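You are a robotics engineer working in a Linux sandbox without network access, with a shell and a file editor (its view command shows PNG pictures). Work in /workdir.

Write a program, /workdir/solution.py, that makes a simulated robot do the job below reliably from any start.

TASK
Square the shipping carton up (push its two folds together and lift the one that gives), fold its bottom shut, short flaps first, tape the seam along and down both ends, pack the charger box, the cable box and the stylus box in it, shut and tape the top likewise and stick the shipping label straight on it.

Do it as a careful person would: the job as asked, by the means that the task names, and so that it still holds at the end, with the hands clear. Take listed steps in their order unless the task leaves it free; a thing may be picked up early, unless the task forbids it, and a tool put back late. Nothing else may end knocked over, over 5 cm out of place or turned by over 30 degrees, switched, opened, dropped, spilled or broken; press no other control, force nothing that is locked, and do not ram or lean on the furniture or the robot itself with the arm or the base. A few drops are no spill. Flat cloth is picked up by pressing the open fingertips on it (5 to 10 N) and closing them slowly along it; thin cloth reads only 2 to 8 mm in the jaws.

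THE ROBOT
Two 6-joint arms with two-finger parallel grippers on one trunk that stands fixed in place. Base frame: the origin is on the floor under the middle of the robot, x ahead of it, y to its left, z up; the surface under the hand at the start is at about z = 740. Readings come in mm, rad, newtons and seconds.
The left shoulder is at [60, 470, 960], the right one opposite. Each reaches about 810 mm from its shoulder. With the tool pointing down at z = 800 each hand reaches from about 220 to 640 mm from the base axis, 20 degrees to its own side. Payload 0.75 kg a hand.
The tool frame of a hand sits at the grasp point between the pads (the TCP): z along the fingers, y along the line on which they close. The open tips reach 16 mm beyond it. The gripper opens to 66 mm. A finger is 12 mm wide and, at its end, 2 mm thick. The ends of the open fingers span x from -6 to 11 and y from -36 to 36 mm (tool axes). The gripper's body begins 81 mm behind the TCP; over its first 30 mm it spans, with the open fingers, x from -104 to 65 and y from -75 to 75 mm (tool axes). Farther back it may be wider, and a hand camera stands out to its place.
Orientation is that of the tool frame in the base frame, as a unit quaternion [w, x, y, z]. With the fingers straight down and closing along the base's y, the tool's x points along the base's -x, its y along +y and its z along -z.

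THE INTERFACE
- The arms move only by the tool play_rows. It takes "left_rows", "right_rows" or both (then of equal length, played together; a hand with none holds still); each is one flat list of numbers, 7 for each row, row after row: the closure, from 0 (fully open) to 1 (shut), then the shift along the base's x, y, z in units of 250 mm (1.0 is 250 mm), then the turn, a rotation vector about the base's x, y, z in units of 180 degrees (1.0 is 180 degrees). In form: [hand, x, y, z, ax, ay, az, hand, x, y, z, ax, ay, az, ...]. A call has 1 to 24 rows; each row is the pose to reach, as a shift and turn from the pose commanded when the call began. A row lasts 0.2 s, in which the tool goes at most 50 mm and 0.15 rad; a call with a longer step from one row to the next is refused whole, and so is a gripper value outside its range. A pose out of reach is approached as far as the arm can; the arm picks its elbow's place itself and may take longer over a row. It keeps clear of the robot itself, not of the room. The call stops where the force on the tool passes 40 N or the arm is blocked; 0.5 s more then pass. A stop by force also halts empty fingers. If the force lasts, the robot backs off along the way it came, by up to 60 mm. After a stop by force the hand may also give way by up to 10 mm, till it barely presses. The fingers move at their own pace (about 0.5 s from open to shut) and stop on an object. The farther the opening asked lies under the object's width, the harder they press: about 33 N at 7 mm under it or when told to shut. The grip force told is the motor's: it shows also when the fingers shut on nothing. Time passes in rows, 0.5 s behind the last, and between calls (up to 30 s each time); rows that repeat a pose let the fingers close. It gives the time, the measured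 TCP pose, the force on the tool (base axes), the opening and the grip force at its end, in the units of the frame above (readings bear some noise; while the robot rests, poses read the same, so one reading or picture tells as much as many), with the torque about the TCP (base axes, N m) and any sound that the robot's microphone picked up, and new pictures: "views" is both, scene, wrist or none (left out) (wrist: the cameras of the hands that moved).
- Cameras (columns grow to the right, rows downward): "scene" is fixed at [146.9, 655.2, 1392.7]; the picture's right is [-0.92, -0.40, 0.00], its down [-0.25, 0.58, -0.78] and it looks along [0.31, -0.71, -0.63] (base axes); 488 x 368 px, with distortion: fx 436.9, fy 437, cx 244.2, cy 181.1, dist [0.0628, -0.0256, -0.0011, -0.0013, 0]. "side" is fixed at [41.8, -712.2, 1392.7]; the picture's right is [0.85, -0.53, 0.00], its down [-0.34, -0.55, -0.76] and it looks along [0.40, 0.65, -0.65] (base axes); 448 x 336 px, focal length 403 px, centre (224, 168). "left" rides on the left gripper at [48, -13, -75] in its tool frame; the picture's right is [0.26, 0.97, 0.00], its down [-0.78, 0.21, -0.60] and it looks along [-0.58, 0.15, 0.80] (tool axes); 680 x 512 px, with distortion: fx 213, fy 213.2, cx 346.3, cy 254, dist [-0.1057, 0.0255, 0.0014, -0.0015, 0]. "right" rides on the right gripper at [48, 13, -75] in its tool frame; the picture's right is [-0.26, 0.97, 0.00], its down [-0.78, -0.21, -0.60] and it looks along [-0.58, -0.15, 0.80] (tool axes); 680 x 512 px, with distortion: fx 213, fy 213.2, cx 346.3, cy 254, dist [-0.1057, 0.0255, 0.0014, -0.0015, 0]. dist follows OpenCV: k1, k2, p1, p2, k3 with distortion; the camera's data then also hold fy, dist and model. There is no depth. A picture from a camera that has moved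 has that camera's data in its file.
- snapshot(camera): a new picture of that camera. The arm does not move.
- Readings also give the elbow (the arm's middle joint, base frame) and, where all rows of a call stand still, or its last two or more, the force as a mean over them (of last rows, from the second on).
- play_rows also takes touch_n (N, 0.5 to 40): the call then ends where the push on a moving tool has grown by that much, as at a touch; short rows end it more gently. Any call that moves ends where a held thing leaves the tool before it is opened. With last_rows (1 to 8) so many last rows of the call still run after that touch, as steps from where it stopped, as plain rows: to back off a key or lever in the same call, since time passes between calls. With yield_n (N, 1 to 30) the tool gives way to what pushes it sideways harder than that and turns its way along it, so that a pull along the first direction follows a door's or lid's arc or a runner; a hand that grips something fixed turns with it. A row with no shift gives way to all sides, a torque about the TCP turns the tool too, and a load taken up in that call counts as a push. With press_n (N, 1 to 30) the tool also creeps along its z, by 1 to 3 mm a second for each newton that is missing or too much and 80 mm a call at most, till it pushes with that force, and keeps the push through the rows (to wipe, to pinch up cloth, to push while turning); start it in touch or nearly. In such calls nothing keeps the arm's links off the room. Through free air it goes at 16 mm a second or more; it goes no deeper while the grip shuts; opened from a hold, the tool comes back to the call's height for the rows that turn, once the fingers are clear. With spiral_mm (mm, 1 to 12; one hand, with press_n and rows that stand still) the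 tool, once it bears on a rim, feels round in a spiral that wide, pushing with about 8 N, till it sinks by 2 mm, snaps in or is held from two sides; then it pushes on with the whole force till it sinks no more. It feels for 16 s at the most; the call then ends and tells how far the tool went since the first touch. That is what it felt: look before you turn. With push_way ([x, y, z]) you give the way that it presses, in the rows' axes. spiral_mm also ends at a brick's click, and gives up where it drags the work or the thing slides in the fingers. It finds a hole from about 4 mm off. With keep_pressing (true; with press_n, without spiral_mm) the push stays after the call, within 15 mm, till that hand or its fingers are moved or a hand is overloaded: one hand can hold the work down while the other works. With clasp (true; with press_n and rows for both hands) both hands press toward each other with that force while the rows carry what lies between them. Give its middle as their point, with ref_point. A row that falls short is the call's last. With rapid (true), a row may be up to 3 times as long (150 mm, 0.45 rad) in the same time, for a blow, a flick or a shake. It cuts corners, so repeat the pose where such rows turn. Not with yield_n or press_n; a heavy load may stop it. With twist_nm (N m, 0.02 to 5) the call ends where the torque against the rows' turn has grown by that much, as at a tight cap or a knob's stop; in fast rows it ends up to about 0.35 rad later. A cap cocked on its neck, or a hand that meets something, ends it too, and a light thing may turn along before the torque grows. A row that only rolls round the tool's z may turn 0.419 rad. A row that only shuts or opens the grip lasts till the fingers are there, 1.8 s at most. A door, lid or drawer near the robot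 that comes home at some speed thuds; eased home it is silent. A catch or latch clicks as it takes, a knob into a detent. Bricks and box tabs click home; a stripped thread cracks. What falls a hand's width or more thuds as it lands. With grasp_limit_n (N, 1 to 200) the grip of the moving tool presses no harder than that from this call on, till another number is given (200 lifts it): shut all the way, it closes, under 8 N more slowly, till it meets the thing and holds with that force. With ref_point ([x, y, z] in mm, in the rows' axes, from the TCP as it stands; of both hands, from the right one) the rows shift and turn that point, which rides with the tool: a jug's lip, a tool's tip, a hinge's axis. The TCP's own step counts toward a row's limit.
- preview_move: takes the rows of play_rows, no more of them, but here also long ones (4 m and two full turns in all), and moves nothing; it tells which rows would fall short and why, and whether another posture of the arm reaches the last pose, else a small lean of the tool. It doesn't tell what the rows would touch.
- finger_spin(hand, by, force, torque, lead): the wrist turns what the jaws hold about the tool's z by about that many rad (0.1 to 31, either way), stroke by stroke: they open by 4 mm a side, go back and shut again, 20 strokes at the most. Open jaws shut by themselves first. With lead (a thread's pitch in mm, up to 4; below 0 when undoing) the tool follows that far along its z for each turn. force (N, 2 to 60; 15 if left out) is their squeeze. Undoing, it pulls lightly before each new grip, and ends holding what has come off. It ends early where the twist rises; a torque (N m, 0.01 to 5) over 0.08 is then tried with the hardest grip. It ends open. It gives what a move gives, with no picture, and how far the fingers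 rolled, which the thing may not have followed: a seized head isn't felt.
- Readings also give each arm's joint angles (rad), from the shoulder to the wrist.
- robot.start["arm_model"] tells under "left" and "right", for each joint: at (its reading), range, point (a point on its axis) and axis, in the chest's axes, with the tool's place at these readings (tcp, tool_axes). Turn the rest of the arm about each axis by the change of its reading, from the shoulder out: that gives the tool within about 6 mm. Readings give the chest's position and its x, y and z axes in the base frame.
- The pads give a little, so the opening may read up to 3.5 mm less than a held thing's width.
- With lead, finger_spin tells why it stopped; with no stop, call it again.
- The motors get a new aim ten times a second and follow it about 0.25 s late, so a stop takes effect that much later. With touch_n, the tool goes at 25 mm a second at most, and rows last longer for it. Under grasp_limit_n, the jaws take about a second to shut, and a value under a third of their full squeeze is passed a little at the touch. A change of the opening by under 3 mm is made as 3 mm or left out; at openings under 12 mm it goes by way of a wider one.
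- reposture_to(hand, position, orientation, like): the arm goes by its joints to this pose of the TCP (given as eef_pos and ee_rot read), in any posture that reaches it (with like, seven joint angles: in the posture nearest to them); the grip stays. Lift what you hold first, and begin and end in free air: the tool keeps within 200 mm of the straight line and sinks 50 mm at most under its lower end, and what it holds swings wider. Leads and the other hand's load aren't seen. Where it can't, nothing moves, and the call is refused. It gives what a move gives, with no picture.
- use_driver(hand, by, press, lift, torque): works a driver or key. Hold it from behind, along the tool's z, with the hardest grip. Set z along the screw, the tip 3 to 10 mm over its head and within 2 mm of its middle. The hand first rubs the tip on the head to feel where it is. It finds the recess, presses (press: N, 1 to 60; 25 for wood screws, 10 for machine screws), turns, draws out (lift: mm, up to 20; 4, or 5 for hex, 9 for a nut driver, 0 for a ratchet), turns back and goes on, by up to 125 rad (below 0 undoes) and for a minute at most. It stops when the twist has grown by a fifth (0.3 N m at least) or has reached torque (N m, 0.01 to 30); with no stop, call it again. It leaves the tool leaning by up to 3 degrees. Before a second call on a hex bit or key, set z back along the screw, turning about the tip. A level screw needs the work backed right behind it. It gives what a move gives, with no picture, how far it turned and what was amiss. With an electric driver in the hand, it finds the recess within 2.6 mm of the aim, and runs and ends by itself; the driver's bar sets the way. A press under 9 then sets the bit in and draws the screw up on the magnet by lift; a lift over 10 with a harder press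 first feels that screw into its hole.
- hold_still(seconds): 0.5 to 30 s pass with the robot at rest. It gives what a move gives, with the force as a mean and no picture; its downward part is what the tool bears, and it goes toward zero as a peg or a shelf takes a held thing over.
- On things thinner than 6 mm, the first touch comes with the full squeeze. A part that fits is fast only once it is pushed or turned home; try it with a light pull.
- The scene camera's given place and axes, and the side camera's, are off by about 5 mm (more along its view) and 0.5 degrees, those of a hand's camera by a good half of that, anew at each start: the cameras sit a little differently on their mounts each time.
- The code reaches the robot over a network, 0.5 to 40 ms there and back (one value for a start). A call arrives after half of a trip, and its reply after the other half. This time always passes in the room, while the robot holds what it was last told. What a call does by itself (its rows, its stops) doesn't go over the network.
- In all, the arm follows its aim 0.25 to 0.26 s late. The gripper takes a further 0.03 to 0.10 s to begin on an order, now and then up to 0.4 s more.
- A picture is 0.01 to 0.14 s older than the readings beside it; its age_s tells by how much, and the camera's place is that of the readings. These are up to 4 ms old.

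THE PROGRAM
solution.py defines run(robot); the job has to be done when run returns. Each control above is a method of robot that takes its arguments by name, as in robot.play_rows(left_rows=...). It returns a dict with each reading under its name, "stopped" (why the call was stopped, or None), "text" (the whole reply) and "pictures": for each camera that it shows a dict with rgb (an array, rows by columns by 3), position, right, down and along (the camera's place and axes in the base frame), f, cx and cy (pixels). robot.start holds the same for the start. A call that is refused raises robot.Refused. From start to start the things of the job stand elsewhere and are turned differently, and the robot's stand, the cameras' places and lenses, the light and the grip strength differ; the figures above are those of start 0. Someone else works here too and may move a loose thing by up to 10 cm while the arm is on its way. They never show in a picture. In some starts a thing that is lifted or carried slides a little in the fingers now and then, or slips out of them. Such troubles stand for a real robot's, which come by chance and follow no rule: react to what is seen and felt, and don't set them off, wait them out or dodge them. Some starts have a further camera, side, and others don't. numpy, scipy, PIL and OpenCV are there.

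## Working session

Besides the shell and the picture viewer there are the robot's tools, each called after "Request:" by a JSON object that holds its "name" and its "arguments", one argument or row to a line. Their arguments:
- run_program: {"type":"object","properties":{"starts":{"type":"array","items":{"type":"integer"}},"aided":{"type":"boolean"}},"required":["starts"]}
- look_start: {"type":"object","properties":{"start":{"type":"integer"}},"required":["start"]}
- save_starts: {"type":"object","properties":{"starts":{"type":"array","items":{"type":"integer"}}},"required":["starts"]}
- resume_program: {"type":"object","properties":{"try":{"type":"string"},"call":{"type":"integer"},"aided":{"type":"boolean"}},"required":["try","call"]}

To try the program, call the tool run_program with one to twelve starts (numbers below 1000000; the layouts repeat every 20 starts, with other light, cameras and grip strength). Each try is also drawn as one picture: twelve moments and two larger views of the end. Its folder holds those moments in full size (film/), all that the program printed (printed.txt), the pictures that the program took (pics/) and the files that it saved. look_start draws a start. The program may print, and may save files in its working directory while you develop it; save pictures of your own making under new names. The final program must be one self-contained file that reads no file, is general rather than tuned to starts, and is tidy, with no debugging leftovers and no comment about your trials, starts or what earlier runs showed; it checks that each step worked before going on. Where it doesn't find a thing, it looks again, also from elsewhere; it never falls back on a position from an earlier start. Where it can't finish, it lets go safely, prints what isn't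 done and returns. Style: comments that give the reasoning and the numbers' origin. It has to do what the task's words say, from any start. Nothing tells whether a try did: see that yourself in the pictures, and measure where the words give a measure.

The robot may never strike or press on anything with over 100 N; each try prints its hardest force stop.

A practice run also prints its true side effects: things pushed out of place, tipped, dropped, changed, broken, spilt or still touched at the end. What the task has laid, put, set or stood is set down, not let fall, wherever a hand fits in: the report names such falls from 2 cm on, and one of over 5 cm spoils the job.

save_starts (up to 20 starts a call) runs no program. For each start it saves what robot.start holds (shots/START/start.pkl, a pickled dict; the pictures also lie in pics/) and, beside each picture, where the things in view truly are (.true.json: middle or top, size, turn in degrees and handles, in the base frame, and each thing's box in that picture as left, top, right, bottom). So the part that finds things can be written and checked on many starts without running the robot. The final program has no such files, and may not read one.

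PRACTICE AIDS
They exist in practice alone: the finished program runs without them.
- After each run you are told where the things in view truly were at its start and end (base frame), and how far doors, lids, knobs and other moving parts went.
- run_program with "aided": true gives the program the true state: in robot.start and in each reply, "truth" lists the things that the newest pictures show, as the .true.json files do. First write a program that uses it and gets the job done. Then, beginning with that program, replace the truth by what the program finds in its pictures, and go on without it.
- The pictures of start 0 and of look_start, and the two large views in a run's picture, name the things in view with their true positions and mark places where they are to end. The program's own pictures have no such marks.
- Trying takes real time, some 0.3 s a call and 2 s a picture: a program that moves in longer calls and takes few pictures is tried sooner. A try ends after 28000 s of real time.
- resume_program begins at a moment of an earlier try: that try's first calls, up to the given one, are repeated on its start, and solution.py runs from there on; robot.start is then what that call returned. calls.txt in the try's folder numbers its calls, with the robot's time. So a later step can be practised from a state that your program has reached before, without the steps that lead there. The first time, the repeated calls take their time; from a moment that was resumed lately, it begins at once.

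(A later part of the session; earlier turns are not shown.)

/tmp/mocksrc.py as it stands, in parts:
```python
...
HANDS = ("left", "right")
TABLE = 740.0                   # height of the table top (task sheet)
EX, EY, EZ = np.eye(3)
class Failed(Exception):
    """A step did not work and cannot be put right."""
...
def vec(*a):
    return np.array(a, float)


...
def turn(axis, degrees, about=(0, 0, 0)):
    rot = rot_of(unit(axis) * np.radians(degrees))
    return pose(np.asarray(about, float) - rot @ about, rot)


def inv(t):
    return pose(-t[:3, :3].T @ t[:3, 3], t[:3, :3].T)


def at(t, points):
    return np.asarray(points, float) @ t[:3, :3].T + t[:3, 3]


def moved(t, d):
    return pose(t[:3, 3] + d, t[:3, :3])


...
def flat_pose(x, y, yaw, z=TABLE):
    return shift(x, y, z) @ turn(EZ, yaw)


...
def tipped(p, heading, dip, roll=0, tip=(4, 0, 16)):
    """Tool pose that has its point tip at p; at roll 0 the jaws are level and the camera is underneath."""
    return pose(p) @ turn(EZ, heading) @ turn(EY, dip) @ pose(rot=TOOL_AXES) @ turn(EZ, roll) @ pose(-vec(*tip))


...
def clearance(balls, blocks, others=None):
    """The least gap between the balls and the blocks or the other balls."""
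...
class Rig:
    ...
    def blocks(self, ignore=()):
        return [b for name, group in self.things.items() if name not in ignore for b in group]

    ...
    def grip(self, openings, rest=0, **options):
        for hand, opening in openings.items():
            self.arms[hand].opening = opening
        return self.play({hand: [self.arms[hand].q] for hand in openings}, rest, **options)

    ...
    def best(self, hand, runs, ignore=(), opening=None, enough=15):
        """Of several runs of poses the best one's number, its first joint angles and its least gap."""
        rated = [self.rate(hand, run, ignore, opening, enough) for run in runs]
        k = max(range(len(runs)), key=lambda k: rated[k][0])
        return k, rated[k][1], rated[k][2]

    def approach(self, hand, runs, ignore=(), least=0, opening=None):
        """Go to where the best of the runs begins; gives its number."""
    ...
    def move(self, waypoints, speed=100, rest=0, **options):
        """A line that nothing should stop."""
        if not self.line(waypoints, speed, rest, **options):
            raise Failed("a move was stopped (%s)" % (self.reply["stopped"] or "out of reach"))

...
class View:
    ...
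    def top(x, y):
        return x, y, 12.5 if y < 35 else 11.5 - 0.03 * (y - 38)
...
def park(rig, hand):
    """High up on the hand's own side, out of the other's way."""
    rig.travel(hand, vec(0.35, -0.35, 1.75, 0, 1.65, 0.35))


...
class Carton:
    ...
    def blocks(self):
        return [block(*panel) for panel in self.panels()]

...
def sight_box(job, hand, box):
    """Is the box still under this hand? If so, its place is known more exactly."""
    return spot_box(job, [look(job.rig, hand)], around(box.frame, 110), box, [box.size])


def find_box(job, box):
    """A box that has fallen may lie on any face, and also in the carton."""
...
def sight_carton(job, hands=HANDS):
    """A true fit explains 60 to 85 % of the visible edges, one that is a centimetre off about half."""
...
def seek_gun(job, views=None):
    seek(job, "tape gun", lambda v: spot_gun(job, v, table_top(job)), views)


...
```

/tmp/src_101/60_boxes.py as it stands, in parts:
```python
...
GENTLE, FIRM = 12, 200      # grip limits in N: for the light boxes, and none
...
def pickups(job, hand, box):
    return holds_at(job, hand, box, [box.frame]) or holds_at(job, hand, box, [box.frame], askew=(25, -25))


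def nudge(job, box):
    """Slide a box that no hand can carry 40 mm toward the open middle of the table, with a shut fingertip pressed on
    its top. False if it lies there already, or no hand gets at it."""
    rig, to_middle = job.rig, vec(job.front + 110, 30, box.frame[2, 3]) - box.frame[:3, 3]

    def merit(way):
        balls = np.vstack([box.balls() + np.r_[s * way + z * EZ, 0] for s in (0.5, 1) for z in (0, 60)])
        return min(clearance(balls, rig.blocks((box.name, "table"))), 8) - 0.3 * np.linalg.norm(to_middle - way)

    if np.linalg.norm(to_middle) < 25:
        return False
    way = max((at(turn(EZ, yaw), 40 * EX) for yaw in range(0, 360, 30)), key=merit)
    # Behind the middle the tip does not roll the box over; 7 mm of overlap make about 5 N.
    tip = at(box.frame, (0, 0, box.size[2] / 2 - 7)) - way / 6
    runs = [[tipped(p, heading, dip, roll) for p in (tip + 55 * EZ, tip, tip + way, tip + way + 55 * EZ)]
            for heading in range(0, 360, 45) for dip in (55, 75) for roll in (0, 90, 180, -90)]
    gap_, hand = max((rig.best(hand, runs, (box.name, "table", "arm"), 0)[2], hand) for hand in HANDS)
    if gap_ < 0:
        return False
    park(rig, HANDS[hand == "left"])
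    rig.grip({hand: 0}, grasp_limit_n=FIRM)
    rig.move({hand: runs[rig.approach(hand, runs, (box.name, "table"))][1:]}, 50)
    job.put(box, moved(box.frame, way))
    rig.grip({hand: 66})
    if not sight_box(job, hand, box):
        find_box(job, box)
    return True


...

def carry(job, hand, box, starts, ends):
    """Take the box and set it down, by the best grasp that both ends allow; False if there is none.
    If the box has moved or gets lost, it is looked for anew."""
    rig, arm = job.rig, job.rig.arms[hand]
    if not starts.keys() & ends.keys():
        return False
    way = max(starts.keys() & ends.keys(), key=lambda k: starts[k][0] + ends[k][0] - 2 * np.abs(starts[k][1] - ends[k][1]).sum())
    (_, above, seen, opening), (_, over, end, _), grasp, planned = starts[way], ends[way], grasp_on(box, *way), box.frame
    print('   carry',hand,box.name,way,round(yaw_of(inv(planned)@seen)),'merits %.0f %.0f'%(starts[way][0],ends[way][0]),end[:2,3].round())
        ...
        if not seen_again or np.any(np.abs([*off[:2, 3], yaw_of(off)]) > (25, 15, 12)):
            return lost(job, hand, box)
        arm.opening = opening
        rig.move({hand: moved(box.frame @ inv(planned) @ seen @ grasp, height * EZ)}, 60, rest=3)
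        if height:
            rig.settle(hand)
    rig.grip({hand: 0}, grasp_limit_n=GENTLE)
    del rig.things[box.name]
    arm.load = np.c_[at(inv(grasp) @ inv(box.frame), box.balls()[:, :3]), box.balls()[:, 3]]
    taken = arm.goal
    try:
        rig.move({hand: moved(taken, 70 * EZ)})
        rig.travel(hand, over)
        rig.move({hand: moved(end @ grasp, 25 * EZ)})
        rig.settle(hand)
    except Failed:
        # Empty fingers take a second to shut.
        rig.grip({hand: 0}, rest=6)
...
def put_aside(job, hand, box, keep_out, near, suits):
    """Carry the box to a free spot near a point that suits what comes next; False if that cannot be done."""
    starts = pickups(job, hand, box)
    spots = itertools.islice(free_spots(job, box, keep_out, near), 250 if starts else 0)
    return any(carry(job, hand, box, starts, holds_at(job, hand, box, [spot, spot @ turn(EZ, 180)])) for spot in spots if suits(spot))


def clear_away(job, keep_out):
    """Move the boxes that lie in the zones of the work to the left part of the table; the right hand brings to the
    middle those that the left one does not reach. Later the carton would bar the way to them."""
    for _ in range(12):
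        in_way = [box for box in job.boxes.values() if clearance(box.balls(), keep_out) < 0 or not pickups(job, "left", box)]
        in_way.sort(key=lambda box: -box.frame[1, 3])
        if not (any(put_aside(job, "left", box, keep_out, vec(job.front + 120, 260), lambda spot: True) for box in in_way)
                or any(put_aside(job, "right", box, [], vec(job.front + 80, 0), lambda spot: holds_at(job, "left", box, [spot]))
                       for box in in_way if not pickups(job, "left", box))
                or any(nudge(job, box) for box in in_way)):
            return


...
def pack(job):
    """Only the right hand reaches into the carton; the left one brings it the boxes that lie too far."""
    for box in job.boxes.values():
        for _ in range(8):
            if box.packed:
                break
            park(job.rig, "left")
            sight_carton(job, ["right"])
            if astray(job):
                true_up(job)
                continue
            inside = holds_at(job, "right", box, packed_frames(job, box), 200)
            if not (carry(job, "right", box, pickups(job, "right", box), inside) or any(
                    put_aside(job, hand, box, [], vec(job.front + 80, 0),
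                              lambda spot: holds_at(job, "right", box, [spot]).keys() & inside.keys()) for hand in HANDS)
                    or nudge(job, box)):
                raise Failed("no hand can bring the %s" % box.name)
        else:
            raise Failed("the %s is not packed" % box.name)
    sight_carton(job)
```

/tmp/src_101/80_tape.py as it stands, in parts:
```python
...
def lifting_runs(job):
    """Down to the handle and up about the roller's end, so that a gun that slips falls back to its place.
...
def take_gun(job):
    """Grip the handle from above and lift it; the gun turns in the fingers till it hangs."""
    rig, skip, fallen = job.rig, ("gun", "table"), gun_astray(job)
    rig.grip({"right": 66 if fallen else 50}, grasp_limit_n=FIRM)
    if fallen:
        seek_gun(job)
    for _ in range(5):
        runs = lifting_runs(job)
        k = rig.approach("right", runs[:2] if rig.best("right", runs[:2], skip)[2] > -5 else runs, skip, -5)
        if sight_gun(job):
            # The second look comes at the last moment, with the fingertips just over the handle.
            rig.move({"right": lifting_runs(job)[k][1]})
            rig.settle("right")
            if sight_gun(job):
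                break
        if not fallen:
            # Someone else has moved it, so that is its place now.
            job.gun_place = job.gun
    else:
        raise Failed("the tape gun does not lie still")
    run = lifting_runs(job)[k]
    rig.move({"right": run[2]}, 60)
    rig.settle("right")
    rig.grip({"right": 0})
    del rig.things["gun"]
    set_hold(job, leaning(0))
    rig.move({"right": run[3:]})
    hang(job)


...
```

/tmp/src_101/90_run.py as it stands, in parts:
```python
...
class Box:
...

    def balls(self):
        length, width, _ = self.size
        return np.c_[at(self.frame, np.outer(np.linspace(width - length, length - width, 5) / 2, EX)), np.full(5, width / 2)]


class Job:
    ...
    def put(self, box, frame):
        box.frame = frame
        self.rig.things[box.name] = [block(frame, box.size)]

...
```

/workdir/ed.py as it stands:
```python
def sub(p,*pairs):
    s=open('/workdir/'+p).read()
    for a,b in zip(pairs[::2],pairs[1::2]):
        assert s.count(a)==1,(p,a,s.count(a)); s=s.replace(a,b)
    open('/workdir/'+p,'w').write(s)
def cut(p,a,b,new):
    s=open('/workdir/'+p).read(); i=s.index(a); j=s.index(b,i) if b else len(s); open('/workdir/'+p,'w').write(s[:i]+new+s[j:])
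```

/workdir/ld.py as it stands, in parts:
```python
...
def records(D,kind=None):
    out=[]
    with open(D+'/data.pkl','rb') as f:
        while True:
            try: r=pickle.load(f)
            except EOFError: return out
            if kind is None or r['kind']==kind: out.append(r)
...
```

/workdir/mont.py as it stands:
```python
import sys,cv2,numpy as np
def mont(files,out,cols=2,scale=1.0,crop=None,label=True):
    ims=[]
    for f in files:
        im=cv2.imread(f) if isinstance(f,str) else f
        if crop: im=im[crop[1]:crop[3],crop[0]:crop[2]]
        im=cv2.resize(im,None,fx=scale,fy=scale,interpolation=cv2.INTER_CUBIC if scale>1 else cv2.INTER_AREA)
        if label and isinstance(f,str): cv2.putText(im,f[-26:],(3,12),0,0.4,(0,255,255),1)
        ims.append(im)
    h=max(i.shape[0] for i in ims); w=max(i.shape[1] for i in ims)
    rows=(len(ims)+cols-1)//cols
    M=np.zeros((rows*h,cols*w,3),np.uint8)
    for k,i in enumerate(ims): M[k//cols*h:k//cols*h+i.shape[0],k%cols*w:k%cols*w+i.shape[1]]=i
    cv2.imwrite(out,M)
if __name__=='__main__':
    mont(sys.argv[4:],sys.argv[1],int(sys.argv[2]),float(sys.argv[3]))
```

```bash
cd /workdir && cat src/50_see.py src/45_carton.py src/55_see_carton.py
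```

```text
# ---------------------------------------------------------- finding the things

CELL = 3.0                                  # mm to a pixel of the plan views
# Mixtures of the tones that show the things' edges.
WHITER, BLUER, REDDER, CARD = (0.7, 0.5, 0), (0, 1, 0), (0, 0, -1.5), (1, 0.5, 1.67)
WHOLE_TABLE = (100, 960, -900, 620)


def plan_view(views, colour, height, region):
    """How much each place at this height has the colour, from -1 to 1, by all views; 0 where none sees it."""
    x, y = np.meshgrid(np.arange(*region[:2], CELL), np.arange(*region[2:], CELL))
    points = np.dstack([x, y, np.full(x.shape, TABLE + height)])
    total, weights = 0, 1e-5
    for view in views:
        pixels, sight = view.project(points), view.camera[:3, 3] - points
        # Near and steep views count most.
        weight = view.sees(pixels, points) * np.maximum(sight[..., 2], 0) / (sight ** 2).sum(2)
        total, weights = total + weight * (2 * view.like(colour, pixels) - 1), weights + weight
    return np.float32(total / weights)


def oblong(length, width, x0=0, y0=0):
    """A shape tells how far each point lies outside it."""
    return lambda x, y: np.maximum(np.abs(x - x0) - length / 2, np.abs(y - y0) - width / 2)


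def match(views, colour, height, region, shape, size, yaws, ground=None):
    """The poses at which a shape of this colour, with a rim of another colour or of the ground's, fits best."""
    plan = plan_view(views, colour, height, region)
    rest = plan_view(views, ground, height, region) if ground else -plan
    x, y = np.meshgrid(*[CELL * np.arange(-(size // CELL), size // CELL + 1)] * 2)
    scores = []
    for yaw in np.radians(yaws):
        out = shape(np.cos(yaw) * x + np.sin(yaw) * y, np.cos(yaw) * y - np.sin(yaw) * x)
        scores.append(sum(cv2.filter2D(image, -1, np.float32(part / part.sum() / 2), borderType=cv2.BORDER_CONSTANT)
                          for image, part in ((plan, out < 0), (rest, (out > 0) & (out < 15)))))
    best, which = np.max(scores, 0), np.argmax(scores, 0)
    peaks = np.argwhere((best == ndimage.maximum_filter(best, 25)) & (best > max(best.max() - 0.25, 0.1)))
    return [flat_pose(region[0] + CELL * i, region[2] + CELL * j, yaws[which[j, i]], TABLE + height)
            for j, i in sorted(peaks, key=lambda p: -best[tuple(p)])[:3]]


def surest(fits):
    """Of (thing, share) pairs the one with the greatest share."""
    return max(fits, key=lambda fit: fit[1], default=(None, 0))


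def fit_edges(views, images, outline, start, spread, reaches, signed=True, noise=0.7):
    """Fit a model's numbers to the edges in the views. outline(numbers, view) gives points and tangents, and spread
    how far off each number may be. Gives the numbers, and the share of the visible edges that they explain."""
    numbers = start = np.asarray(start, float)
    steps = np.diag(np.asarray(spread, float))
    for reach in reaches:
        slopes_, misfits, scales, count = [np.zeros((0, len(start)))], [np.zeros(0)], [np.zeros(0)], 0
        for view, image in zip(views, images):
            points, tangents, shown = outline(numbers, view)
            if not shown.any():
                continue
            points, tangents = points[shown], tangents[shown]
            # Reach and misfit are in mm at the thing, since the cameras' own errors are.
            size = np.median(np.linalg.norm(points - view.camera[:3, 3], axis=1)) / view.focal[0]
            pixels, normals, good, seen = view.edges(image, points, tangents, max(reach / size, 2), signed=signed)
            here, weight = view.project(points), size / (noise + 0.5 * size)
            there = np.array([view.project(outline(numbers + 0.01 * step, view)[0][shown]) for step in steps])
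            slopes_.append(weight * ((there - here) * normals).sum(2).T[good] / 0.01)
            misfits.append(weight * ((pixels - here) * normals).sum(1)[good])
            scales.append(np.full(good.sum(), max(0.4 * reach * weight / size, 1)))
            count += seen.sum()
        slope, misfit, prior = np.vstack(slopes_), np.concatenate(misfits), (start - numbers) / spread
        d = np.zeros(len(start))
        for _ in range(8):
            weighted = slope.T / (1 + ((misfit - slope @ d) / np.concatenate(scales)) ** 2)
            d = np.linalg.solve(weighted @ slope + 4 * np.eye(len(d)), weighted @ misfit + 4 * prior)
        numbers = numbers + d * spread
    return numbers, (np.abs(misfit - slope @ d) < 1.5).sum() / (count + 5)


def fit_lying(views, tone, frame, edges, reaches=(8, 5, 3)):
    """Fit the place and turn of a thing on the table. edges(eye) gives its outline as seen from there, in its frame."""
    outlines = {view: edge_points(edges(at(inv(frame), view.camera[:3, 3])), 8) for view in views}

    def placed(d):
        return frame @ flat_pose(*d, 0)

    def outline(d, view):
        points, tangents = outlines[view]
        return at(placed(d), points), tangents @ placed(d)[:3, :3].T, np.ones(len(points), bool)

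    d, share = fit_edges(views, [view.tones @ np.float32(tone) for view in views], outline, (0, 0, 0), (8, 8, 6), reaches)
    return placed(d), share


def loop(corners):
    return list(zip(corners, np.roll(corners, -1, 0)))


def silhouette(size, eye):
    """The edges round a box at the origin as seen from the eye, the box to their left."""
    edges = set()
    for k, s in itertools.product(range(3), (-1, 1)):
        if s * eye[k] > size[k] / 2:
            face = [tuple(np.roll((s, u, s * v), k)) for u, v in ((1, 1), (-1, 1), (-1, -1), (1, -1))]
            edges |= set(zip(face, face[1:] + face[:1]))
    return [np.multiply(edge, size) / 2 for edge in sorted(edges) if edge[::-1] not in edges]


def around(frame, reach):
    return frame[0, 3] - reach, frame[0, 3] + reach, frame[1, 3] - reach, frame[1, 3] + reach


def shade(job, views, *ignore):
    for view in views:
        view.shade(job.rig.blocks(("table", "unknown") + ignore))


def find_table(job, views):
    """The table's front and left edges: up to them the wood outweighs all else."""
    x0, _, y0, _ = WHOLE_TABLE
    wood = plan_view(views, "brown", 0, WHOLE_TABLE) - 0.1

    def cells(start, a, b):
        return slice(int((a - start) / CELL), int((b - start) / CELL))

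    job.front = 450 - CELL * np.argmax(np.cumsum(wood[cells(y0, -600, 200), cells(x0, x0, 450)].mean(0)[::-1]))
    job.left_edge = CELL * np.argmax(np.cumsum(wood[cells(y0, 0, 620), cells(x0, job.front, job.front + 450)].mean(1)))


def spot_leaflet(job, views):
    """Its white face rises from the wood along a 420 mm line, and leans back by 20 degrees."""
    face = [(0, -210, 0), (96, -210, 265), (96, 210, 265), (0, 210, 0)]
    feet = match(views, "white", 0, (job.front + 250, 960, -700, 300),
                 lambda x, y: oblong(24, 420, 12)(x, y) + 99 * (x > 24), 240, range(-40, 41, 2))
    for foot in feet[:1]:
        job.put_leaflet(fit_lying(views, WHITER, foot, lambda eye: loop(face), (15, 8, 4))[0] @ shift(96, 0, 0) @ turn(EZ, 90))
    return bool(feet)


def label_edges(eye):
    return loop([(u * LABEL[0] / 2, v * LABEL[1] / 2, 0) for u, v in ((1, 1), (-1, 1), (-1, -1), (1, -1))])


def find_label(views, height, region):
    return surest(fit_lying(views, WHITER, frame, label_edges)
                  for frame in match(views, "white", height, region, oblong(*LABEL), 90, range(-90, 90, 4)))


def fit_label_end(view, label):
    """The label's shift, turn and rise as seen from just before its free end, which droops by 2 mm."""
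    points, tangents = edge_points(label_edges(None), 12)

    def outline(d, _):
        frame = label @ flat_pose(*d) @ turn(EY, -1.1, LABEL[0] / 2 * EX)
        return at(frame, points), tangents @ frame[:3, :3].T, np.ones(len(points), bool)

    return surest(fit_edges([view], [view.tones @ np.float32(WHITER)], outline, (0, 0, 0, rise), (10, 8, 2, 8),
                            (8, 5, 3, 2, 1.5), noise=0.4) for rise in (0, -10, 10))


def spot_label(job, views, region):
    """A white oblong on the feeder, which is 75 mm high, dark, and lies under all of it but one end."""
    shade(job, views, "label", "feeder")
    label, share = find_label(views, 75, region)
    print('   label share %.2f' % share)
    if share < 0.35:
        return False
    dark = plan_view(views, "black", 75, around(label, 120))
    ends = [at(label, [(s * 70, y, 0) for y in range(-45, 46, 10)])[:, :2] - label[:2, 3] for s in (1, -1)]
    ahead, back = (dark[tuple(((end + 120) / CELL).astype(int).T[::-1])].mean() for end in ends)
    reversed_ = back > ahead if job.label is None else label[:3, 0] @ job.label[:3, 0] < 0
    job.put_label(label @ turn(EZ, 180 * reversed_))
    return True


def spot_gun(job, views, region):
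    """The gun, by its red handle and hub. The orange roll tells which way it points and which side is up: after a fall
    it may lie on its back, where the plate covers the hub and half of the roll, or stand on either edge."""
    middle = vec(-90.5, -17.5, 0)

    def circle(radius, angles, z):
        return [(38 + radius * np.cos(a), 10 + radius * np.sin(a), z) for a in np.radians(angles)]

    # For each way to rest: the gun's pose over the table, points where orange shows from above, and how likely it is.
    rests = [(shift(0, 0, 29), circle(46, range(0, 360, 15), 26), 1),
             (shift(0, 0, 21) @ turn(EX, 180), circle(46, range(30, 151, 10), -26), 1),
             (shift(0, 0, 49) @ turn(EY, -21) @ turn(EX, -90), circle(52, range(-130, -29, 10), 5), 0.8),
             (shift(0, 0, 46) @ turn(EY, -7) @ turn(EX, 90), circle(52, range(30, 151, 10), 5), 0.8)]

    def fit(bar, rest, ring, weight):
        def edges(eye):
            eye = at(inv(rest), eye)
            hub = loop(circle(37, range(0, 360, 20), 26)) * bool(eye[2] > 60)
            return at(rest, hub + [edge + middle for edge in silhouette((125, 21, 28), eye - middle)])

        foot = bar @ pose(-at(rest, middle) * (1, 1, 0) - 43 * EZ)
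        foot, share = surest(fit_lying(views, REDDER, foot @ shift(along, 0, 0), edges) for along in (0, -12, 12))
        ring = at(foot @ rest, ring)
        orange = [view.like("orange", pixels)[view.sees(pixels, ring)] for view in views for pixels in [view.project(ring)]]
        return foot @ rest, weight * share * min(np.concatenate(orange).sum() / (sum(map(len, orange)) + 2) / 0.5, 1)

    shade(job, views, "gun")
    bars = match(views, "red", 43, region, oblong(125, 23), 80, range(0, 180, 4))
    gun, share = surest(fit(bar @ turn(EZ, yaw), *rest) for bar in bars for yaw in (0, 180) for rest in rests)
    print('   gun share %.2f' % share)
    if share > 0.35:
        job.put_gun(gun)
    return share > 0.35


BOX_COLOURS = {"stylus box": "black", "cable box": "blue", "charger box": "white"}


def spot_box(job, views, region, box, sizes):
    """The box on the table in this region, lying in one of the ways that the sizes tell; the first is likeliest."""
    def fits(size):
        for frame in match(views, BOX_COLOURS[box.name], size[2], region, oblong(*size[:2]), size[0] / 2 + 24,
                           range(0, 180, 4), "brown"):
            frame, share = fit_lying(views, BLUER, moved(frame, -size[2] / 2 * EZ), lambda eye: silhouette(size, eye))
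            yield (frame, size), share * (1 if size == sizes[0] else 0.85)

    shade(job, views, box.name)
    found, share = surest(fit for size in sizes for fit in fits(size))
    print('   %s share %.2f' % (box.name, share))
    if share < 0.25:
        return False
    frame, box.size = found
    job.put(box, frame if box.frame is None or frame[:3, 0] @ box.frame[:3, 0] > 0 else frame @ turn(EZ, 180))
    return True


# ----------------------------------------------------------------- the carton
# Its frame: origin in its middle, y along the seams toward its left end, z toward the flaps that
# are worked on. The sizes are measured on the flat carton; the walls are hinged at their inner faces.

LONG, WIDE, BOARD, FLAP = 220.0, 150.0, 3.5, 76.0
FAR, LEFT, NEAR, RIGHT = range(4)
RIM = (50.5, 47.0, 50.5, 47.0)          # the flaps' creases, from the middle
STANDING = RIM[FAR] + FLAP               # the middle's height while it stands on its open flaps
SPAN = (LONG, WIDE, LONG, WIDE)
UPPER_FLAPS, LOWER_FLAPS = 0, 1


class Carton:
    def __init__(self, frame, skew=0.0):
        self.frame = frame
        self.skew = skew                 # degrees by which the end walls stand off square
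        self.flaps = np.zeros((2, 4))    # degrees by which each flap is folded in
        self.taped = False               # tape holds the upper flaps shut

    @property
    def stands(self):
        return self.frame[2, 2] > 0.7

    @property
    def turned(self):
        """It has been turned over: its shut bottom is the lower end."""
        return self.flaps[LOWER_FLAPS].min() > 80

    def moved_to(self, frame, skew=None):
        other = Carton(frame, self.skew if skew is None else skew)
        other.flaps, other.taped = self.flaps.copy(), self.taped
        return other

    def wall(self, side):
        """A wall's frame: origin in the middle of the board, x outward, z as the carton's."""
        s = np.radians(self.skew)
        place = (shift(0, LONG / 2, 0) @ turn(EZ, 90 + self.skew) if side % 2
                 else shift(WIDE / 2 * np.cos(s), WIDE / 2 * np.sin(s), 0))
        return self.frame @ turn(EZ, 180 * (side // 2)) @ place @ shift(BOARD / 2, 0, 0)

    def flap(self, side, end=UPPER_FLAPS, angle=None):
        """A flap's frame: origin in the middle of its crease, x out of its outer face, z toward its edge."""
        angle = self.flaps[end, side] if angle is None else angle
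        return self.wall(side) @ turn(EX, 180 * end) @ shift(0, 0, RIM[side]) @ turn(EY, -angle)

    def panels(self):
        """Middle and size of each wall and flap."""
        return [(self.wall(k), (BOARD, SPAN[k], 2 * RIM[k])) for k in range(4)] + [
            (self.flap(k, end) @ shift(0, 0, FLAP / 2), (BOARD, SPAN[k] - 6, FLAP)) for end in (0, 1) for k in range(4)]

    def blocks(self):
        return [block(*panel) for panel in self.panels()]

    def changed(self, x=0, y=0, yaw=0, skew=0, *flaps):
        """A copy that is shifted on the table, turned about its middle, sheared, and has its upper flaps folded on."""
        other = self.moved_to(nudged(self.frame, vec(x, y, 0, 0, 0, np.radians(yaw))), self.skew + skew)
        if not self.stands:
            other.frame[2, 3] = TABLE + BOARD + WIDE / 2 * np.cos(np.radians(other.skew))
        other.flaps[UPPER_FLAPS, :len(flaps)] += np.multiply(flaps, not self.taped)
        return other

    def flap_edges(self, side, end=UPPER_FLAPS, angle=None):
        """A flap's three free edges; the long one in two halves."""
        half = SPAN[side] / 2 - 3
        corners = at(self.flap(side, end, angle), [(1, -half, 0), (1, -half, FLAP), (1, 0, FLAP), (1, half, FLAP), (1, half, 0)])
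        return list(zip(corners, corners[1:]))

    def edges(self):
        """The walls' corners and creases, and the flaps' edges; of flaps that are taped shut only two ends show."""
        edges = []
        for side in range(4):
            half, rim = SPAN[side] / 2 + BOARD / 2, RIM[side]
            corners = at(self.wall(side), [(0, -half, rim), (0, half, rim), (0, half, -rim), (0, -half, -rim)])
            edges += list(zip(corners, corners[1:]))
            edges += self.flap_edges(side)[::3] * (side in (FAR, NEAR)) if self.taped else self.flap_edges(side)
            edges += [] if self.turned else self.flap_edges(side, LOWER_FLAPS)
        return edges


# ------------------------------------------------------ seeing the carton
# Card differs little from the wood, so the carton is found by its edges alone.

def exposed(view, points, blocks):
    """Which points on the carton's edges its own panels do not hide."""
    sight = points - view.camera[:3, 3]
    return first_hit(view.camera[:3, 3], sight, blocks) > np.linalg.norm(sight, axis=1) - 6


def search_place(views, carton, reach, turns, step):
    """The carton shifted and turned to where its edges find most support."""
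    spots = np.dstack(np.meshgrid(*[np.arange(-reach, reach + 1, step)] * 2, 0)[:3]).reshape(-1, 1, 3)
    best = (-np.inf, None)
    for yaw in turns:
        turned = carton.changed(yaw=yaw)
        points, tangents = edge_points(turned.edges(), 4)
        scores = 0
        for view in views:
            shown = exposed(view, points, turned.blocks())
            scores = scores + view.support(spots + points[shown], tangents[shown]).sum(1)
        best = max(best, (scores.max(), turned.changed(*spots[scores.argmax(), 0, :2])), key=lambda b: b[0])
    return best[1]


def search_flaps(views, carton):
    """Set each upper flap to the angle with most support; one that no camera sees stays as it is thought to be."""
    for side in (FAR, NEAR, LEFT, RIGHT):
        if side % 2 and carton.flaps[UPPER_FLAPS, [FAR, NEAR]].min() > 35:
            break
        angles = np.arange(-80, 111 if side % 2 else 91, 2.5)
        points, tangents = edge_points([edge for a in angles for edge in carton.flap_edges(side, angle=a)], 6)
        # The other flaps' angles are in doubt too, so only the long ones count as hiding the short ones.
        blocks = carton.blocks()[:4] + (carton.blocks()[4:8:2] if side % 2 else [])
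        scores = sum(view.support(points, tangents) * exposed(view, points, blocks) for view in views)
        scores = scores.reshape(len(angles), -1).sum(1) - np.minimum(np.abs(angles - carton.flaps[UPPER_FLAPS, side]) / 10, 3)
        carton.flaps[UPPER_FLAPS, side] = angles[scores.argmax()]


def fit_carton(views, carton, reaches):
    @functools.cache
    def model(d):
        changed = carton.changed(*d)
        return edge_points(changed.edges(), 7), changed.blocks()

    def outline(d, view):
        (points, tangents), blocks = model(tuple(d))
        return points, tangents, exposed(view, points, blocks)

    d, share = fit_edges(views, [view.tones for view in views], outline, np.zeros(8), (8, 8, 5, 6, 8, 8, 8, 8), reaches, False)
    return carton.changed(*d), share


def measure_carton(views, guess, reach):
    """The carton as the views show it within reach of a guess; and the share of its edges that were found."""
    carton = search_place(views, guess, reach, range(-44, 45, 4) if reach > 40 else range(-12, 13, 3), 6)
    for reaches in ((6, 4), (4, 3)):
        if not carton.taped:
            search_flaps(views, carton)
        carton, share = fit_carton(views, carton, reaches)
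    return carton, share


def tape_gaps(job, views):
    """Where the views show no tape: mm along the seam from its middle, going on down the end walls.
    Tape is less blue than the card on both sides of it, by 0.3 in glare and 0.9 in shade."""
    along = np.arange(-165, 166, 10)
    points = at(job.carton.frame, [[(x, np.clip(y, -END - 2, END + 2), TOP + 1 - max(abs(y) - END, 0)) for y in along]
                                   for x in (-44, -6, 6, 44)])
    contrast, count = 0, 0.01
    for view in views:
        pixels = view.project(points)
        seen = (view.sees(pixels, points) & exposed(view, points.reshape(-1, 3), job.carton.blocks()).reshape(4, -1)).all(0)
        contrast, count = contrast + seen * (vec(1, -1, -1, 1) / 2 @ view.sample(view.tones, pixels)[..., 1]), count + seen
    return along[ndimage.binary_opening(contrast / count < 0.2, (1, 1))]
```

```bash
cd /workdir && cat mock.py mk20 ot ld.py mkstate.py exp/go.py | head -300
```

```text
"offline kinematic dry run: python3 mock.py [layouts]"
import glob,pickle,json,sys,time,io,contextlib,traceback
src=''.join(open(f).read() for f in sorted(glob.glob('/workdir/src/*.py')))
src=src.replace('if before > 360:','if True:').replace('if 4 < before - apart() < 10:','if True:').replace('arm.width < 12','False')
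open('/tmp/mocksrc.py','w').write(src); exec(compile(src,'/tmp/mocksrc.py','exec'))
np.set_printoptions(precision=1,suppress=True,linewidth=200)
def things(s): return pickle.load(open('/workdir/layouts.pkl','rb'))[s]
class Bot:
    n=0
    def hold_still(s,**k): pass
def send(self,commands,rest=0,**o):
    self.robot.n+=1
    for h in commands:
        a=self.arms[h]; a.joints=a.q; a.reading=forward(h,a.q); a.width=a.opening
        r=self.room(h,a.q,('carton','flaps','worked flaps','table','gun','label','feeder',*BOXES))
        if r<WORST[0]: B=a.balls(a.q)[:-2]; WORST[:]=r,h,['%s:%d'%(f.name,f.lineno) for f in traceback.extract_stack() if f.name[0]!='<'][:-4][-3:]+[n for n,b in self.things.items() if b and abs(clearance(B,b)-r)<.01]
    self.reply={'stopped':None,'heard':'rip snap'}; return True
def reposture(self,h,q):
    a=self.arms[h]; a.joints=a.q=q; a.reading=forward(h,q); return True
Rig.send=send; Rig.reposture=reposture; Rig.settle=lambda *a,**k:None
WORST=[99]
nop=lambda *a,**k:None
st=cs=watch_gun=watch_label=look_round=look=record=nop
def sight_gun(job): return True
def fit_held_label(v,p): return np.eye(4),1
def sight_stuck_label(job):
    sight_carton(job); return None if 'label' in job.rig.things else inv(job.carton.frame)@over_carton(job,0,0)
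def tp(T,n): t=T[n]; return flat_pose(t['centre'][0],t['centre'][1],t['yaw'],t['centre'][2])
def sight_box(*a): return True
def find_box(job,box): job.put_inside(box)
shade=nop
def sight_flat(job): park(job.rig,'left'); gaze(job.rig,'right',job.flat[:3,3],(0,20),(80,),330,(0,180))
def sight_carton(job,hands=HANDS): carton_views(job,hands); job.doubts=[]
def tape_gaps(job,v):
    if not job.carton.taped: job.m=0
    if job.m==1: job.m=2; return vec(50,60)
    return vec(*([-50,60],0,[-50,-60],[])[job.m])
_ls=lay_strip
def lay_strip(job): _ls(job); job.m+=1
def sight_hold(job):
    l=LEAN-8*job.carton.turned+DL; set_hold(job,inv(raised(np.eye(4),90,l))@turn(EY,90,(150,0,-29)))
def sight_label_end(*a): return True
def sight_label(job):
    gaze(job.rig,'left',job.label[:3,3],(-20,-50),(65,),170,(0,180,90,-90))
import os; DL=float(os.environ.get("DL",0))
EDGES=[(249,444),(189,348),(198,396),(288,390),(198,396),(243,387),(291,300),(198,300),(186,393),(177,342),(249,348),(174,396),(243,339),(200,350),(192,495),(177,345),(294,300),(294,291),(291,396),(189,393)]
def setup(s):
    T=things(s); R=Bot(); R.start=pickle.load(open(f'/workdir/shots/{s}/start.pkl','rb')); g=Rig(R); job=Job(g)
    F=tp(T,'shipping carton')@turn(EZ,90)@shift(0,-74,0); F[2,3]=TABLE; job.lay_flat(F)
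    for b in job.boxes.values(): job.put(b,tp(T,b.name))
    job.put_gun(tp(T,'red tape gun')@shift(0,2,0)); job.gun_place=job.gun; job.put_label(tp(T,'shipping label')@turn(EZ,90))
    F=tp(T,'leaflet'); F[2,3]=TABLE; job.put_leaflet(F)
    job.front,job.left_edge=EDGES[s]
    for h in HANDS: park(g,h)
    return job
if __name__=='__main__':
  for s in map(int,sys.argv[1:]) if sys.argv[1:] else range(20):
    out=io.StringIO(); t=time.time(); msg='ok'; name='setup'; W=[]
    with contextlib.redirect_stdout(out):
        try:
            job=setup(s)
            for name,f in STEPS[1:]:
                WORST[:]=[99]; print('==',name); f(job)
                if WORST[0]<8: W.append('%s %.0f %s %s'%(name,*WORST))
        except Exception as e: msg='%s: %r in %s'%(name,e,[f.name for f in traceback.extract_tb(e.__traceback__)][1:]); traceback.print_exc(file=sys.stdout)
    open('/tmp/mock%d.txt'%s,'w').write(out.getvalue())
    print(s,'%.0fs'%(time.time()-t),msg,W,flush=True)
def why(g,hand,run,ignore=()):
    a=g.arms[hand]; P=[run[0]]+densify({hand:run},25,.15)[hand]; out=[]
    for flip in (False,True):
        path=a.trace(P,a.solve(P[0],flip)); S=np.minimum(path-LIMITS[:,0],LIMITS[:,1]-path); i,j=np.unravel_index(S.argmin(),S.shape)
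        G={n:[clearance(a.balls(q)[:-2],b) for q in path] for n,b in g.things.items() if b and n not in ignore}; n=min(G,key=lambda n:min(G[n]))
        out.append((min(S.min()*100,min(G[n])),'j%d %.2f@%d w%.2f %s %.0f@%d/%d'%(j,S.min(),i,np.abs(path[:,4]).min(),n,min(G[n]),np.argmin(G[n]),len(path))))
    return max(out)
#!/bin/bash
cd /workdir; export OMP_NUM_THREADS=1 OPENBLAS_NUM_THREADS=1
python3 mock.py 0 1 2 3 4 5 6 7 8 9 > /tmp/m1.txt 2>&1 & sleep 1; python3 mock.py 10 11 12 13 14 15 16 17 18 19 > /tmp/m2.txt 2>&1; wait; cat /tmp/m1.txt /tmp/m2.txt | cut -c1-250
#!/bin/bash
# ot RUN... : troubles only
cd /workdir; for D in "$@"; do echo "#### $D"; grep -h "^==\|TROUBLE\|STOP\|gaps\|EXC\|Error" $D/out.txt | grep -v "held thing left the tool; \?$" | sed 's/work_at:[0-9]* //; s/ g:[0-9]*//g; s/  */ /g' | awk '/^==/{s=$2; next} /gaps/{n=NF-1; if($0~/\[\]/)n=0; printf "[%s gaps %s..%s n%d] ",s,$2 ($2=="["?$3:""),$NF,n; next} {print s": "substr($0,1,170)}'; echo; done
import glob,pickle,json,os
for f in sorted(glob.glob("/workdir/src/*.py")): exec(compile(open(f).read(),f,"exec"))
from mont import mont
np.set_printoptions(precision=2,suppress=True,linewidth=200)
def last(k=1): return sorted(glob.glob('runs/*'))[-k]
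def rpose(r,h):
    w,x,y,z=r[h+'_ee_rot']; return pose(r[h+'_eef_pos'],Rotation.from_quat([x,y,z,w]).as_matrix())
def q6(r,h): return np.array(r[h+'_joint angles'])[[0,1,3,4,5,6]]
def things(s):
    T={}
    for f in glob.glob(f'shots/{s}/pics/*.true.json'):
        for t in json.load(open(f))['things']: T[t['name']]=t
    return T
def load(D): return pickle.load(open(D+'/log.pkl','rb'))
def plane(v,T,u0,u1,v0,v1,s=2,grid=20,gain=1.0):
    "picture of the plane z=0 of frame T; columns = T's x, rows = T's y"
    X,Y=np.meshgrid(np.arange(u0,u1,1/s),np.arange(v0,v1,1/s)); P=at(T,np.dstack([X,Y,0*X]))
    im=np.clip(v.sample(v.rgb,v.project(P))*gain,0,255).astype(np.uint8)[:,:,::-1].copy()
    if grid:
        for x in range(-1000,1000,grid):
            if u0<x<u1: im[::3,int((x-u0)*s)]=(0,255,255); cv2.putText(im,str(x),(int((x-u0)*s)+1,10),0,.33,(0,0,255),1)
            if v0<x<v1: im[int((x-v0)*s),::3]=(0,255,255); cv2.putText(im,str(x),(0,int((x-v0)*s)-1),0,.33,(0,0,255),1)
    return im
def views(f):
    out=[]
    for d in pickle.load(open(f,'rb')):
        v=View.__new__(View); vars(v).update(d); out.append(v)
    return out
def bgr(v): return np.clip(v.rgb,0,255).astype(np.uint8)[:,:,::-1].copy()
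exec(open('/workdir/exp/h.py').read().replace('precision=1','precision=1'))
class _R: pass
def replay(D,n):
    "Rig-like state at reply n of run D"
    L=load(D); R=_R(); R.truth={}; R.n=n
    for d in L[:n]:
        for t in d.get('truth') or []: R.truth[t['name']]=dict(t,n=d['n'])
        if 'left_eef_pos' in d: R.start=dict(d,pictures={})
    g=Rig(R); RIG[:]=[g]
    for h in HANDS: g.arms[h].error=L[n-1]['err'][h]
    return g
exec(open('/workdir/exp/go.py').read())
def offline(f):
    S=pickle.load(open(f,'rb')); R=_R(); R.truth=S['truth']; R.n=0; R.start=pickle.load(open('/workdir/shots/0/start.pkl','rb'))
    g=Rig(R); RIG[:]=[g]; g.things=S['things']
    for h in HANDS: vars(g.arms[h]).update(S['arms'][h])
    return restore(g,S)
def records(D,kind=None):
    out=[]
    with open(D+'/data.pkl','rb') as f:
        while True:
            try: r=pickle.load(f)
            except EOFError: return out
            if kind is None or r['kind']==kind: out.append(r)
def rviews(r):
    out=[]
    for d in r['views']:
        v=View.__new__(View); vars(v).update(d); v.rgb=cv2.imdecode(d['png'],1); v.free=cv2.imdecode(d['fpng'],0); v.prepare(); out.append(v)
    return out
def rjob(r):
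    R=_R(); R.truth=r['truth']; R.n=r['n']; R.start=pickle.load(open('/workdir/shots/0/start.pkl','rb'))
    g=Rig(R); RIG[:]=[g]; g.things=dict(r['things']); g.fixed=r['fixed']
    for h in HANDS: vars(g.arms[h]).update(r['arms'][h])
    return restore(g,r)
def survey_dir(s): return sorted(glob.glob('/workdir/runs/07[789]_start%d'%s))[-1]
def drift(D):
    "calibrated frame <- true frame"
    r=next(iter(records(D,'survey'))); t=r['truth']['shipping carton']; F=flat_pose(*t['centre'][:2],t['yaw'])@turn(EZ,90)@shift(0,-74,0)
    return r['job']['flat']@inv(F)
def overlay(v,segs,img=None,size=300,colour=(0,255,0),pad=12,n=12):
    "crop round the segments, with dots on them"
    P=edge_points(segs,n)[0]; px=v.project(P); ok=px[:,0]>-500
    if ok.sum()<3: return np.zeros((size,size,3),np.uint8)
    px=px[ok]; H,W=v.rgb.shape[:2]; lo=np.maximum(px.min(0),0); hi=np.minimum(px.max(0),(W,H)); c=(lo+hi)/2; r=max((hi-lo).max()/2+pad,10); k=size/2/r
    im=cv2.warpAffine(bgr(v) if img is None else img,np.array([[k,0,size/2-k*c[0]],[0,k,size/2-k*c[1]]]),(size,size),flags=cv2.INTER_LINEAR)
    for p in (px-c)*k+size/2: cv2.circle(im,(int(round(p[0])),int(round(p[1]))),1,colour,-1)
    return im
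def tile(ims,cols,f='v/a.png'):
    ims=list(ims)+[np.zeros_like(ims[0])]*(-len(ims)%cols); cv2.imwrite(f,np.vstack([np.hstack(ims[i:i+cols]) for i in range(0,len(ims),cols)]))
"mkstate.py RUN n step : state file from the sighting record at call n (sight_flat / sight_carton are re-fitted)"
import sys
from ld import *
D,n,step=sys.argv[1],int(sys.argv[2]),int(sys.argv[3])
r=[r for r in records(D) if r['n']==n][-1]; job=rjob(r); V=rviews(r)[-2-len(r['fixed']):]
if r['kind']=='sight_flat':
    region=around(job.flat,130); flat=find_flat(V[1],region[:2],region[2:],yaw_of(job.flat)+vec(-45,46))
    job.lay_flat(fit_lying(V,CARD,flat,lambda eye: flat_outline()[:10],(10,6,3))[0]); print(job.flat[:3,3],yaw_of(job.flat))
if r['kind']=='sight_carton':
    c,s=surest(measure_carton(V,g,k) for g in [job.carton]+job.doubts for k in (36,120)); job.doubts=[]; job.set_carton(c); print(c.frame[:3,3],c.skew,s)
pickle.dump(dict(state_of(job),step=step,arms=r['arms'],n=n,truth=r['truth']),open('%s/state_%d.pkl'%(D,n),'wb'))
def state_of(job):
    import copy; g=job.rig
    return copy.deepcopy(dict(job={a:b for a,b in vars(job).items() if a not in('rig','boxes','carton','doubts')},boxes={n:vars(b) for n,b in job.boxes.items()},carton=vars(job.carton) if job.carton else None,things=g.things,fixed=g.fixed,doubts=[vars(c) for c in job.doubts]))
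def checkpoint(job,k): save(step=k,**state_of(job))
def restore(g,S):
    job=Job(g)
    if S:
        vars(job).update(S['job'])
        for n,b in S['boxes'].items(): vars(job.boxes[n]).update(b)
        if S['carton']: job.carton=Carton(None); vars(job.carton).update(S['carton'])
    return job
_back_off=back_off
def back_off(job):
    import traceback; e=sys.exc_info(); print('#%d TROUBLE'%job.rig.robot.n,repr(e[1]),' '.join('%s:%d'%(f.name,f.lineno) for f in traceback.extract_tb(e[2]))); st(); snap(); _back_off(job)
def main(g,S):
    job=restore(g,S)
    if S: snap()
    for k in range(S.get('step',0),LAST):
        t=time.process_time(); print('==',k,STEPS[k][0]); ok=work_at(job,*STEPS[k]); print('   cpu %.0f t %.0f'%(time.process_time()-t,g.reply['t']),end=' ')
        if not ok: print('GAVE UP at',STEPS[k][0]); print('GAVE UP at',STEPS[k][0],file=sys.__stdout__); break
        checkpoint(job,k+1)
    snap()
```

```bash
cd /workdir && cp -r src /tmp/src_102 && cat ed.py && cat > /tmp/e1.py <<'EOF'
import sys; sys.path.insert(0,'/workdir')
from ed import *
cut('src/60_boxes.py','def nudge(job, box):','def carry(job, hand','''def poke(job, name, points, headings):
    """Lead a shut fingertip through these points. Gives the hand that did, or None if neither gets at them."""
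    rig = job.rig
    runs = [[tipped(p, heading, dip, roll) for p in [points[0] + 55 * EZ, *points, points[-1] + 55 * EZ]]
            for heading in headings for dip in (55, 75) for roll in (0, 90, 180, -90)]
    gap_, hand = max((rig.best(hand, runs, (name, "table", "arm"), 0)[2], hand) for hand in HANDS)
    if gap_ < 0:
        return None
    park(rig, HANDS[hand == "left"])
    rig.grip({hand: 0}, grasp_limit_n=FIRM)
    rig.move({hand: runs[rig.approach(hand, runs, (name, "table"))][1:]}, 50)
    rig.grip({hand: 66})
    return hand


def topple(job, name, top, way):
    """Push over a thing that has come to stand on its edge: this way, or the other if it has more room to fall."""
    def crowding(way):
        ball = np.r_[(top + 75 * way)[:2], TABLE + 30, 55]
        return -min(clearance(ball[None], job.rig.blocks((name, "table"))), ball[0] - job.front - 20, 0)

    if not any(poke(job, name, [top - 45 * w, top + 30 * w], np.degrees(np.arctan2(w[1], w[0])) + np.arange(-90, 91, 45))
               for w in sorted((way, -way), key=crowding)):
        raise Failed("no hand gets at the %s" % name)


def nudge(job, box):
    """Slide a box that no hand can carry 40 mm toward the open middle of the table, with a fingertip pressed on
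    its top. False if it lies there already, or no hand gets at it."""
    to_middle = vec(job.front + 110, 30, box.frame[2, 3]) - box.frame[:3, 3]

    def merit(way):
        balls = np.vstack([box.balls(moved(box.frame, s * way + z * EZ)) for s in (0.5, 1) for z in (0, 60)])
        return min(clearance(balls, job.rig.blocks((box.name, "table"))), 8) - 0.3 * np.linalg.norm(to_middle - way)

    way = max((at(turn(EZ, yaw), 40 * EX) for yaw in range(0, 360, 30)), key=merit)
    # Behind the middle the tip does not roll the box over; 7 mm of overlap make about 5 N.
    tip = at(box.frame, (0, 0, box.size[2] / 2 - 7)) - way / 6
    if np.linalg.norm(to_middle) < 25 or not (hand := poke(job, box.name, [tip, tip + way], range(0, 360, 45))):
        return False
    job.put(box, moved(box.frame, way))
    if not sight_box(job, hand, box):
        find_box(job, box)
    return True


def free_spots(job, box, keep_out, near):
    """Places on the table for the box, those nearest to a point first. The fingers need 18 mm beside it,
    and 32 mm to be sure of missing a higher neighbour."""
    things, rated = job.rig.blocks((box.name, "table")), []
    for x, y, yaw in itertools.product(range(220, 600, 20), range(-160, 440, 20), (0, 45, 90, 135)):
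        spot = flat_pose(x, y, yaw, TABLE + box.size[2] / 2)
        balls = box.balls(spot)
        to_edge = min(balls[:, 0].min() - job.front, job.left_edge - balls[:, 1].max()) - box.size[1] / 2
        if to_edge > 10 and clearance(balls, things + keep_out) > 18:
            rated.append((np.linalg.norm(near - (x, y)) + 6 * max(32 - clearance(balls, things), 0), spot))
    return [spot for _, spot in sorted(rated, key=lambda r: r[0])]


''')
sub('src/60_boxes.py','''    spots = itertools.islice(free_spots(job, box, keep_out, near), 250 if starts else 0)
''','''    spots = free_spots(job, box, keep_out, near)[:250] if starts else []
''','''    arm.load = np.c_[at(inv(grasp) @ inv(box.frame), box.balls()[:, :3]), box.balls()[:, 3]]
''','''    arm.load = box.balls(inv(grasp))
''','''clearance(box.balls(), keep_out) < 0 or not pickups(job, "left", box)]''','''clearance(box.balls(box.frame), keep_out) < 0 or not pickups(job, "left", box)]''',
'''            park(job.rig, "left")
            sight_carton(job, ["right"])
''','''            # On its end it would be too tall for the flaps.
            if box.size[2] > 60:
                topple(job, box.name, at(box.frame, (0, 0, box.size[2] / 2 - 12)), box.frame[:3, 1])
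                find_box(job, box)
                continue
            park(job.rig, "left")
            sight_carton(job, ["right"])
''')
sub('src/90_run.py','''    def balls(self):
        length, width, _ = self.size
        return np.c_[at(self.frame, np.outer''','''    def balls(self, frame):
        length, width, _ = self.size
        return np.c_[at(frame, np.outer''')
sub('src/80_tape.py','''    rig.grip({"right": 66 if fallen else 50}, grasp_limit_n=FIRM)
    if fallen:
        seek_gun(job)
    for _ in range(5):
        runs = lifting_runs(job)
''','''    if fallen:
        seek_gun(job)
    for _ in range(5):
        if abs(job.gun[2, 2]) < 0.5:
            topple(job, "gun", at(job.gun, (38, 10, 0)) + 35 * EZ, -job.gun[:3, 2])
            seek_gun(job)
            continue
        rig.grip({"right": 66 if fallen else 50}, grasp_limit_n=FIRM)
        runs = lifting_runs(job)
''')
EOF
python3 /tmp/e1.py; grep -n "balls()" src/*.py exp/*.py; grep -n "TROUBLE\|STOP\|^==\|gun share" runs/102_start72/out.txt | head -40; python3 - <<'EOF'
import sys; sys.path.insert(0,'/workdir')
from ld import *
print([(r['kind'],r['n']) for r in records('runs/102_start72')][:120])
EOF
```

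```text
def sub(p,*pairs):
    s=open('/workdir/'+p).read()
    for a,b in zip(pairs[::2],pairs[1::2]):
        assert s.count(a)==1,(p,a,s.count(a)); s=s.replace(a,b)
    open('/workdir/'+p,'w').write(s)
def cut(p,a,b,new):
    s=open('/workdir/'+p).read(); i=s.index(a); j=s.index(b,i) if b else len(s); open('/workdir/'+p,'w').write(s[:i]+new+s[j:])
exp/aid.py:38:    job.front=min(at(F,(0,0,0))[0]-490,min(b.balls()[:,0].min()-15 for b in job.boxes.values())); job.left_edge=300
1:== 0 finding the things
6:   gun share 0.79
13:== 1 squaring the carton
47:== 2 standing it up
52:== 3 folding the bottom shut
64:  #216 STOP stopped in row 1 (right hand): the held thing left the tool; the commanded pose is now the measured one
70:  #232 STOP stopped in row 1 (right hand): the held thing left the tool; the commanded pose is now the measured one
87:== 4 taping the bottom
92:   gun share 0.78
94:   gun share 0.88
139:  #347 STOP stopped in row 17 (right hand): the held thing left the tool; the commanded pose is now the measured one
141:#347 TROUBLE Failed('a move was stopped (stopped in row 17 (right hand): the held thing left the tool; the commanded pose is now the measured one)') work_at:2650 tape:2362 lay_strip:2307 return_gun:2199 move:473
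143:   gun share 0.27
144:   gun share 0.17
145:   gun share 0.25
163:   gun share 0.25
164:   gun share 0.06
165:   gun share 0.23
167:#507 TROUBLE Failed('the tape gun is not found') work_at:2650 tape:2362 lay_strip:2295 take_gun:2148 g:2803 seek_gun:1399 seek:1306
169:   gun share 0.24
170:   gun share 0.15
171:   gun share 0.20
177:   gun share 0.25
178:   gun share 0.12
179:   gun share 0.20
181:#624 TROUBLE Failed('the tape gun is not found') work_at:2650 tape:2362 lay_strip:2295 take_gun:2148 g:2803 seek_gun:1399 seek:1306
183:   gun share 0.28
184:   gun share 0.18
185:   gun share 0.24
191:   gun share 0.24
192:   gun share 0.17
193:   gun share 0.20
195:#741 TROUBLE Failed('the tape gun is not found') work_at:2650 tape:2362 lay_strip:2295 take_gun:2148 g:2803 seek_gun:1399 seek:1306
197:   gun share 0.28
198:   gun share 0.17
199:   gun share 0.28
205:   gun share 0.10
206:   gun share 0.16
207:   gun share 0.23
209:#858 TROUBLE Failed('the tape gun is not found') work_at:2650 tape:2362 lay_strip:2295 take_gun:2148 g:2803 seek_gun:1399 seek:1306
[('survey', 64), ('sight_box', 67), ('sight_box', 72), ('sight_box', 86), ('sight_box', 91), ('sight_flat', 108), ('sight_flat', 117), ('sight_carton', 152), ('sight_carton', 172), ('sight_carton', 195), ('sight_carton', 210), ('sight_carton', 225), ('sight_carton', 241), ('sight_carton', 271), ('sight_carton', 275), ('sight_gun', 282), ('sight_gun', 287), ('sight_hold', 299), ('sight_hold', 305), ('sight_carton', 310), ('sight_hold', 319), ('sight_hold', 321), ('sight_hold', 323), ('sight_hold', 325), ('sight_hold', 328), ('sight_hold', 333), ('sight_hold', 335), ('sight_hold', 337), ('sight_hold', 339), ('seek_gun', 403), ('sight_carton', 409), ('sight_carton', 415), ('sight_carton', 434), ('sight_carton', 453), ('seek_gun',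 507), ('seek_gun', 561), ('sight_carton', 567), ('sight_carton', 571), ('seek_gun', 624), ('seek_gun', 678), ('sight_carton', 684), ('sight_carton', 688), ('seek_gun', 741), ('seek_gun', 795), ('sight_carton', 801), ('sight_carton', 805), ('seek_gun', 858), ('seek_gun', 912), ('sight_carton', 918), ('sight_carton', 922), ('seek_gun', 975), ('seek_gun', 1029), ('sight_carton', 1035), ('sight_carton', 1039), ('seek_gun', 1092), ('seek_gun', 1146)]
```

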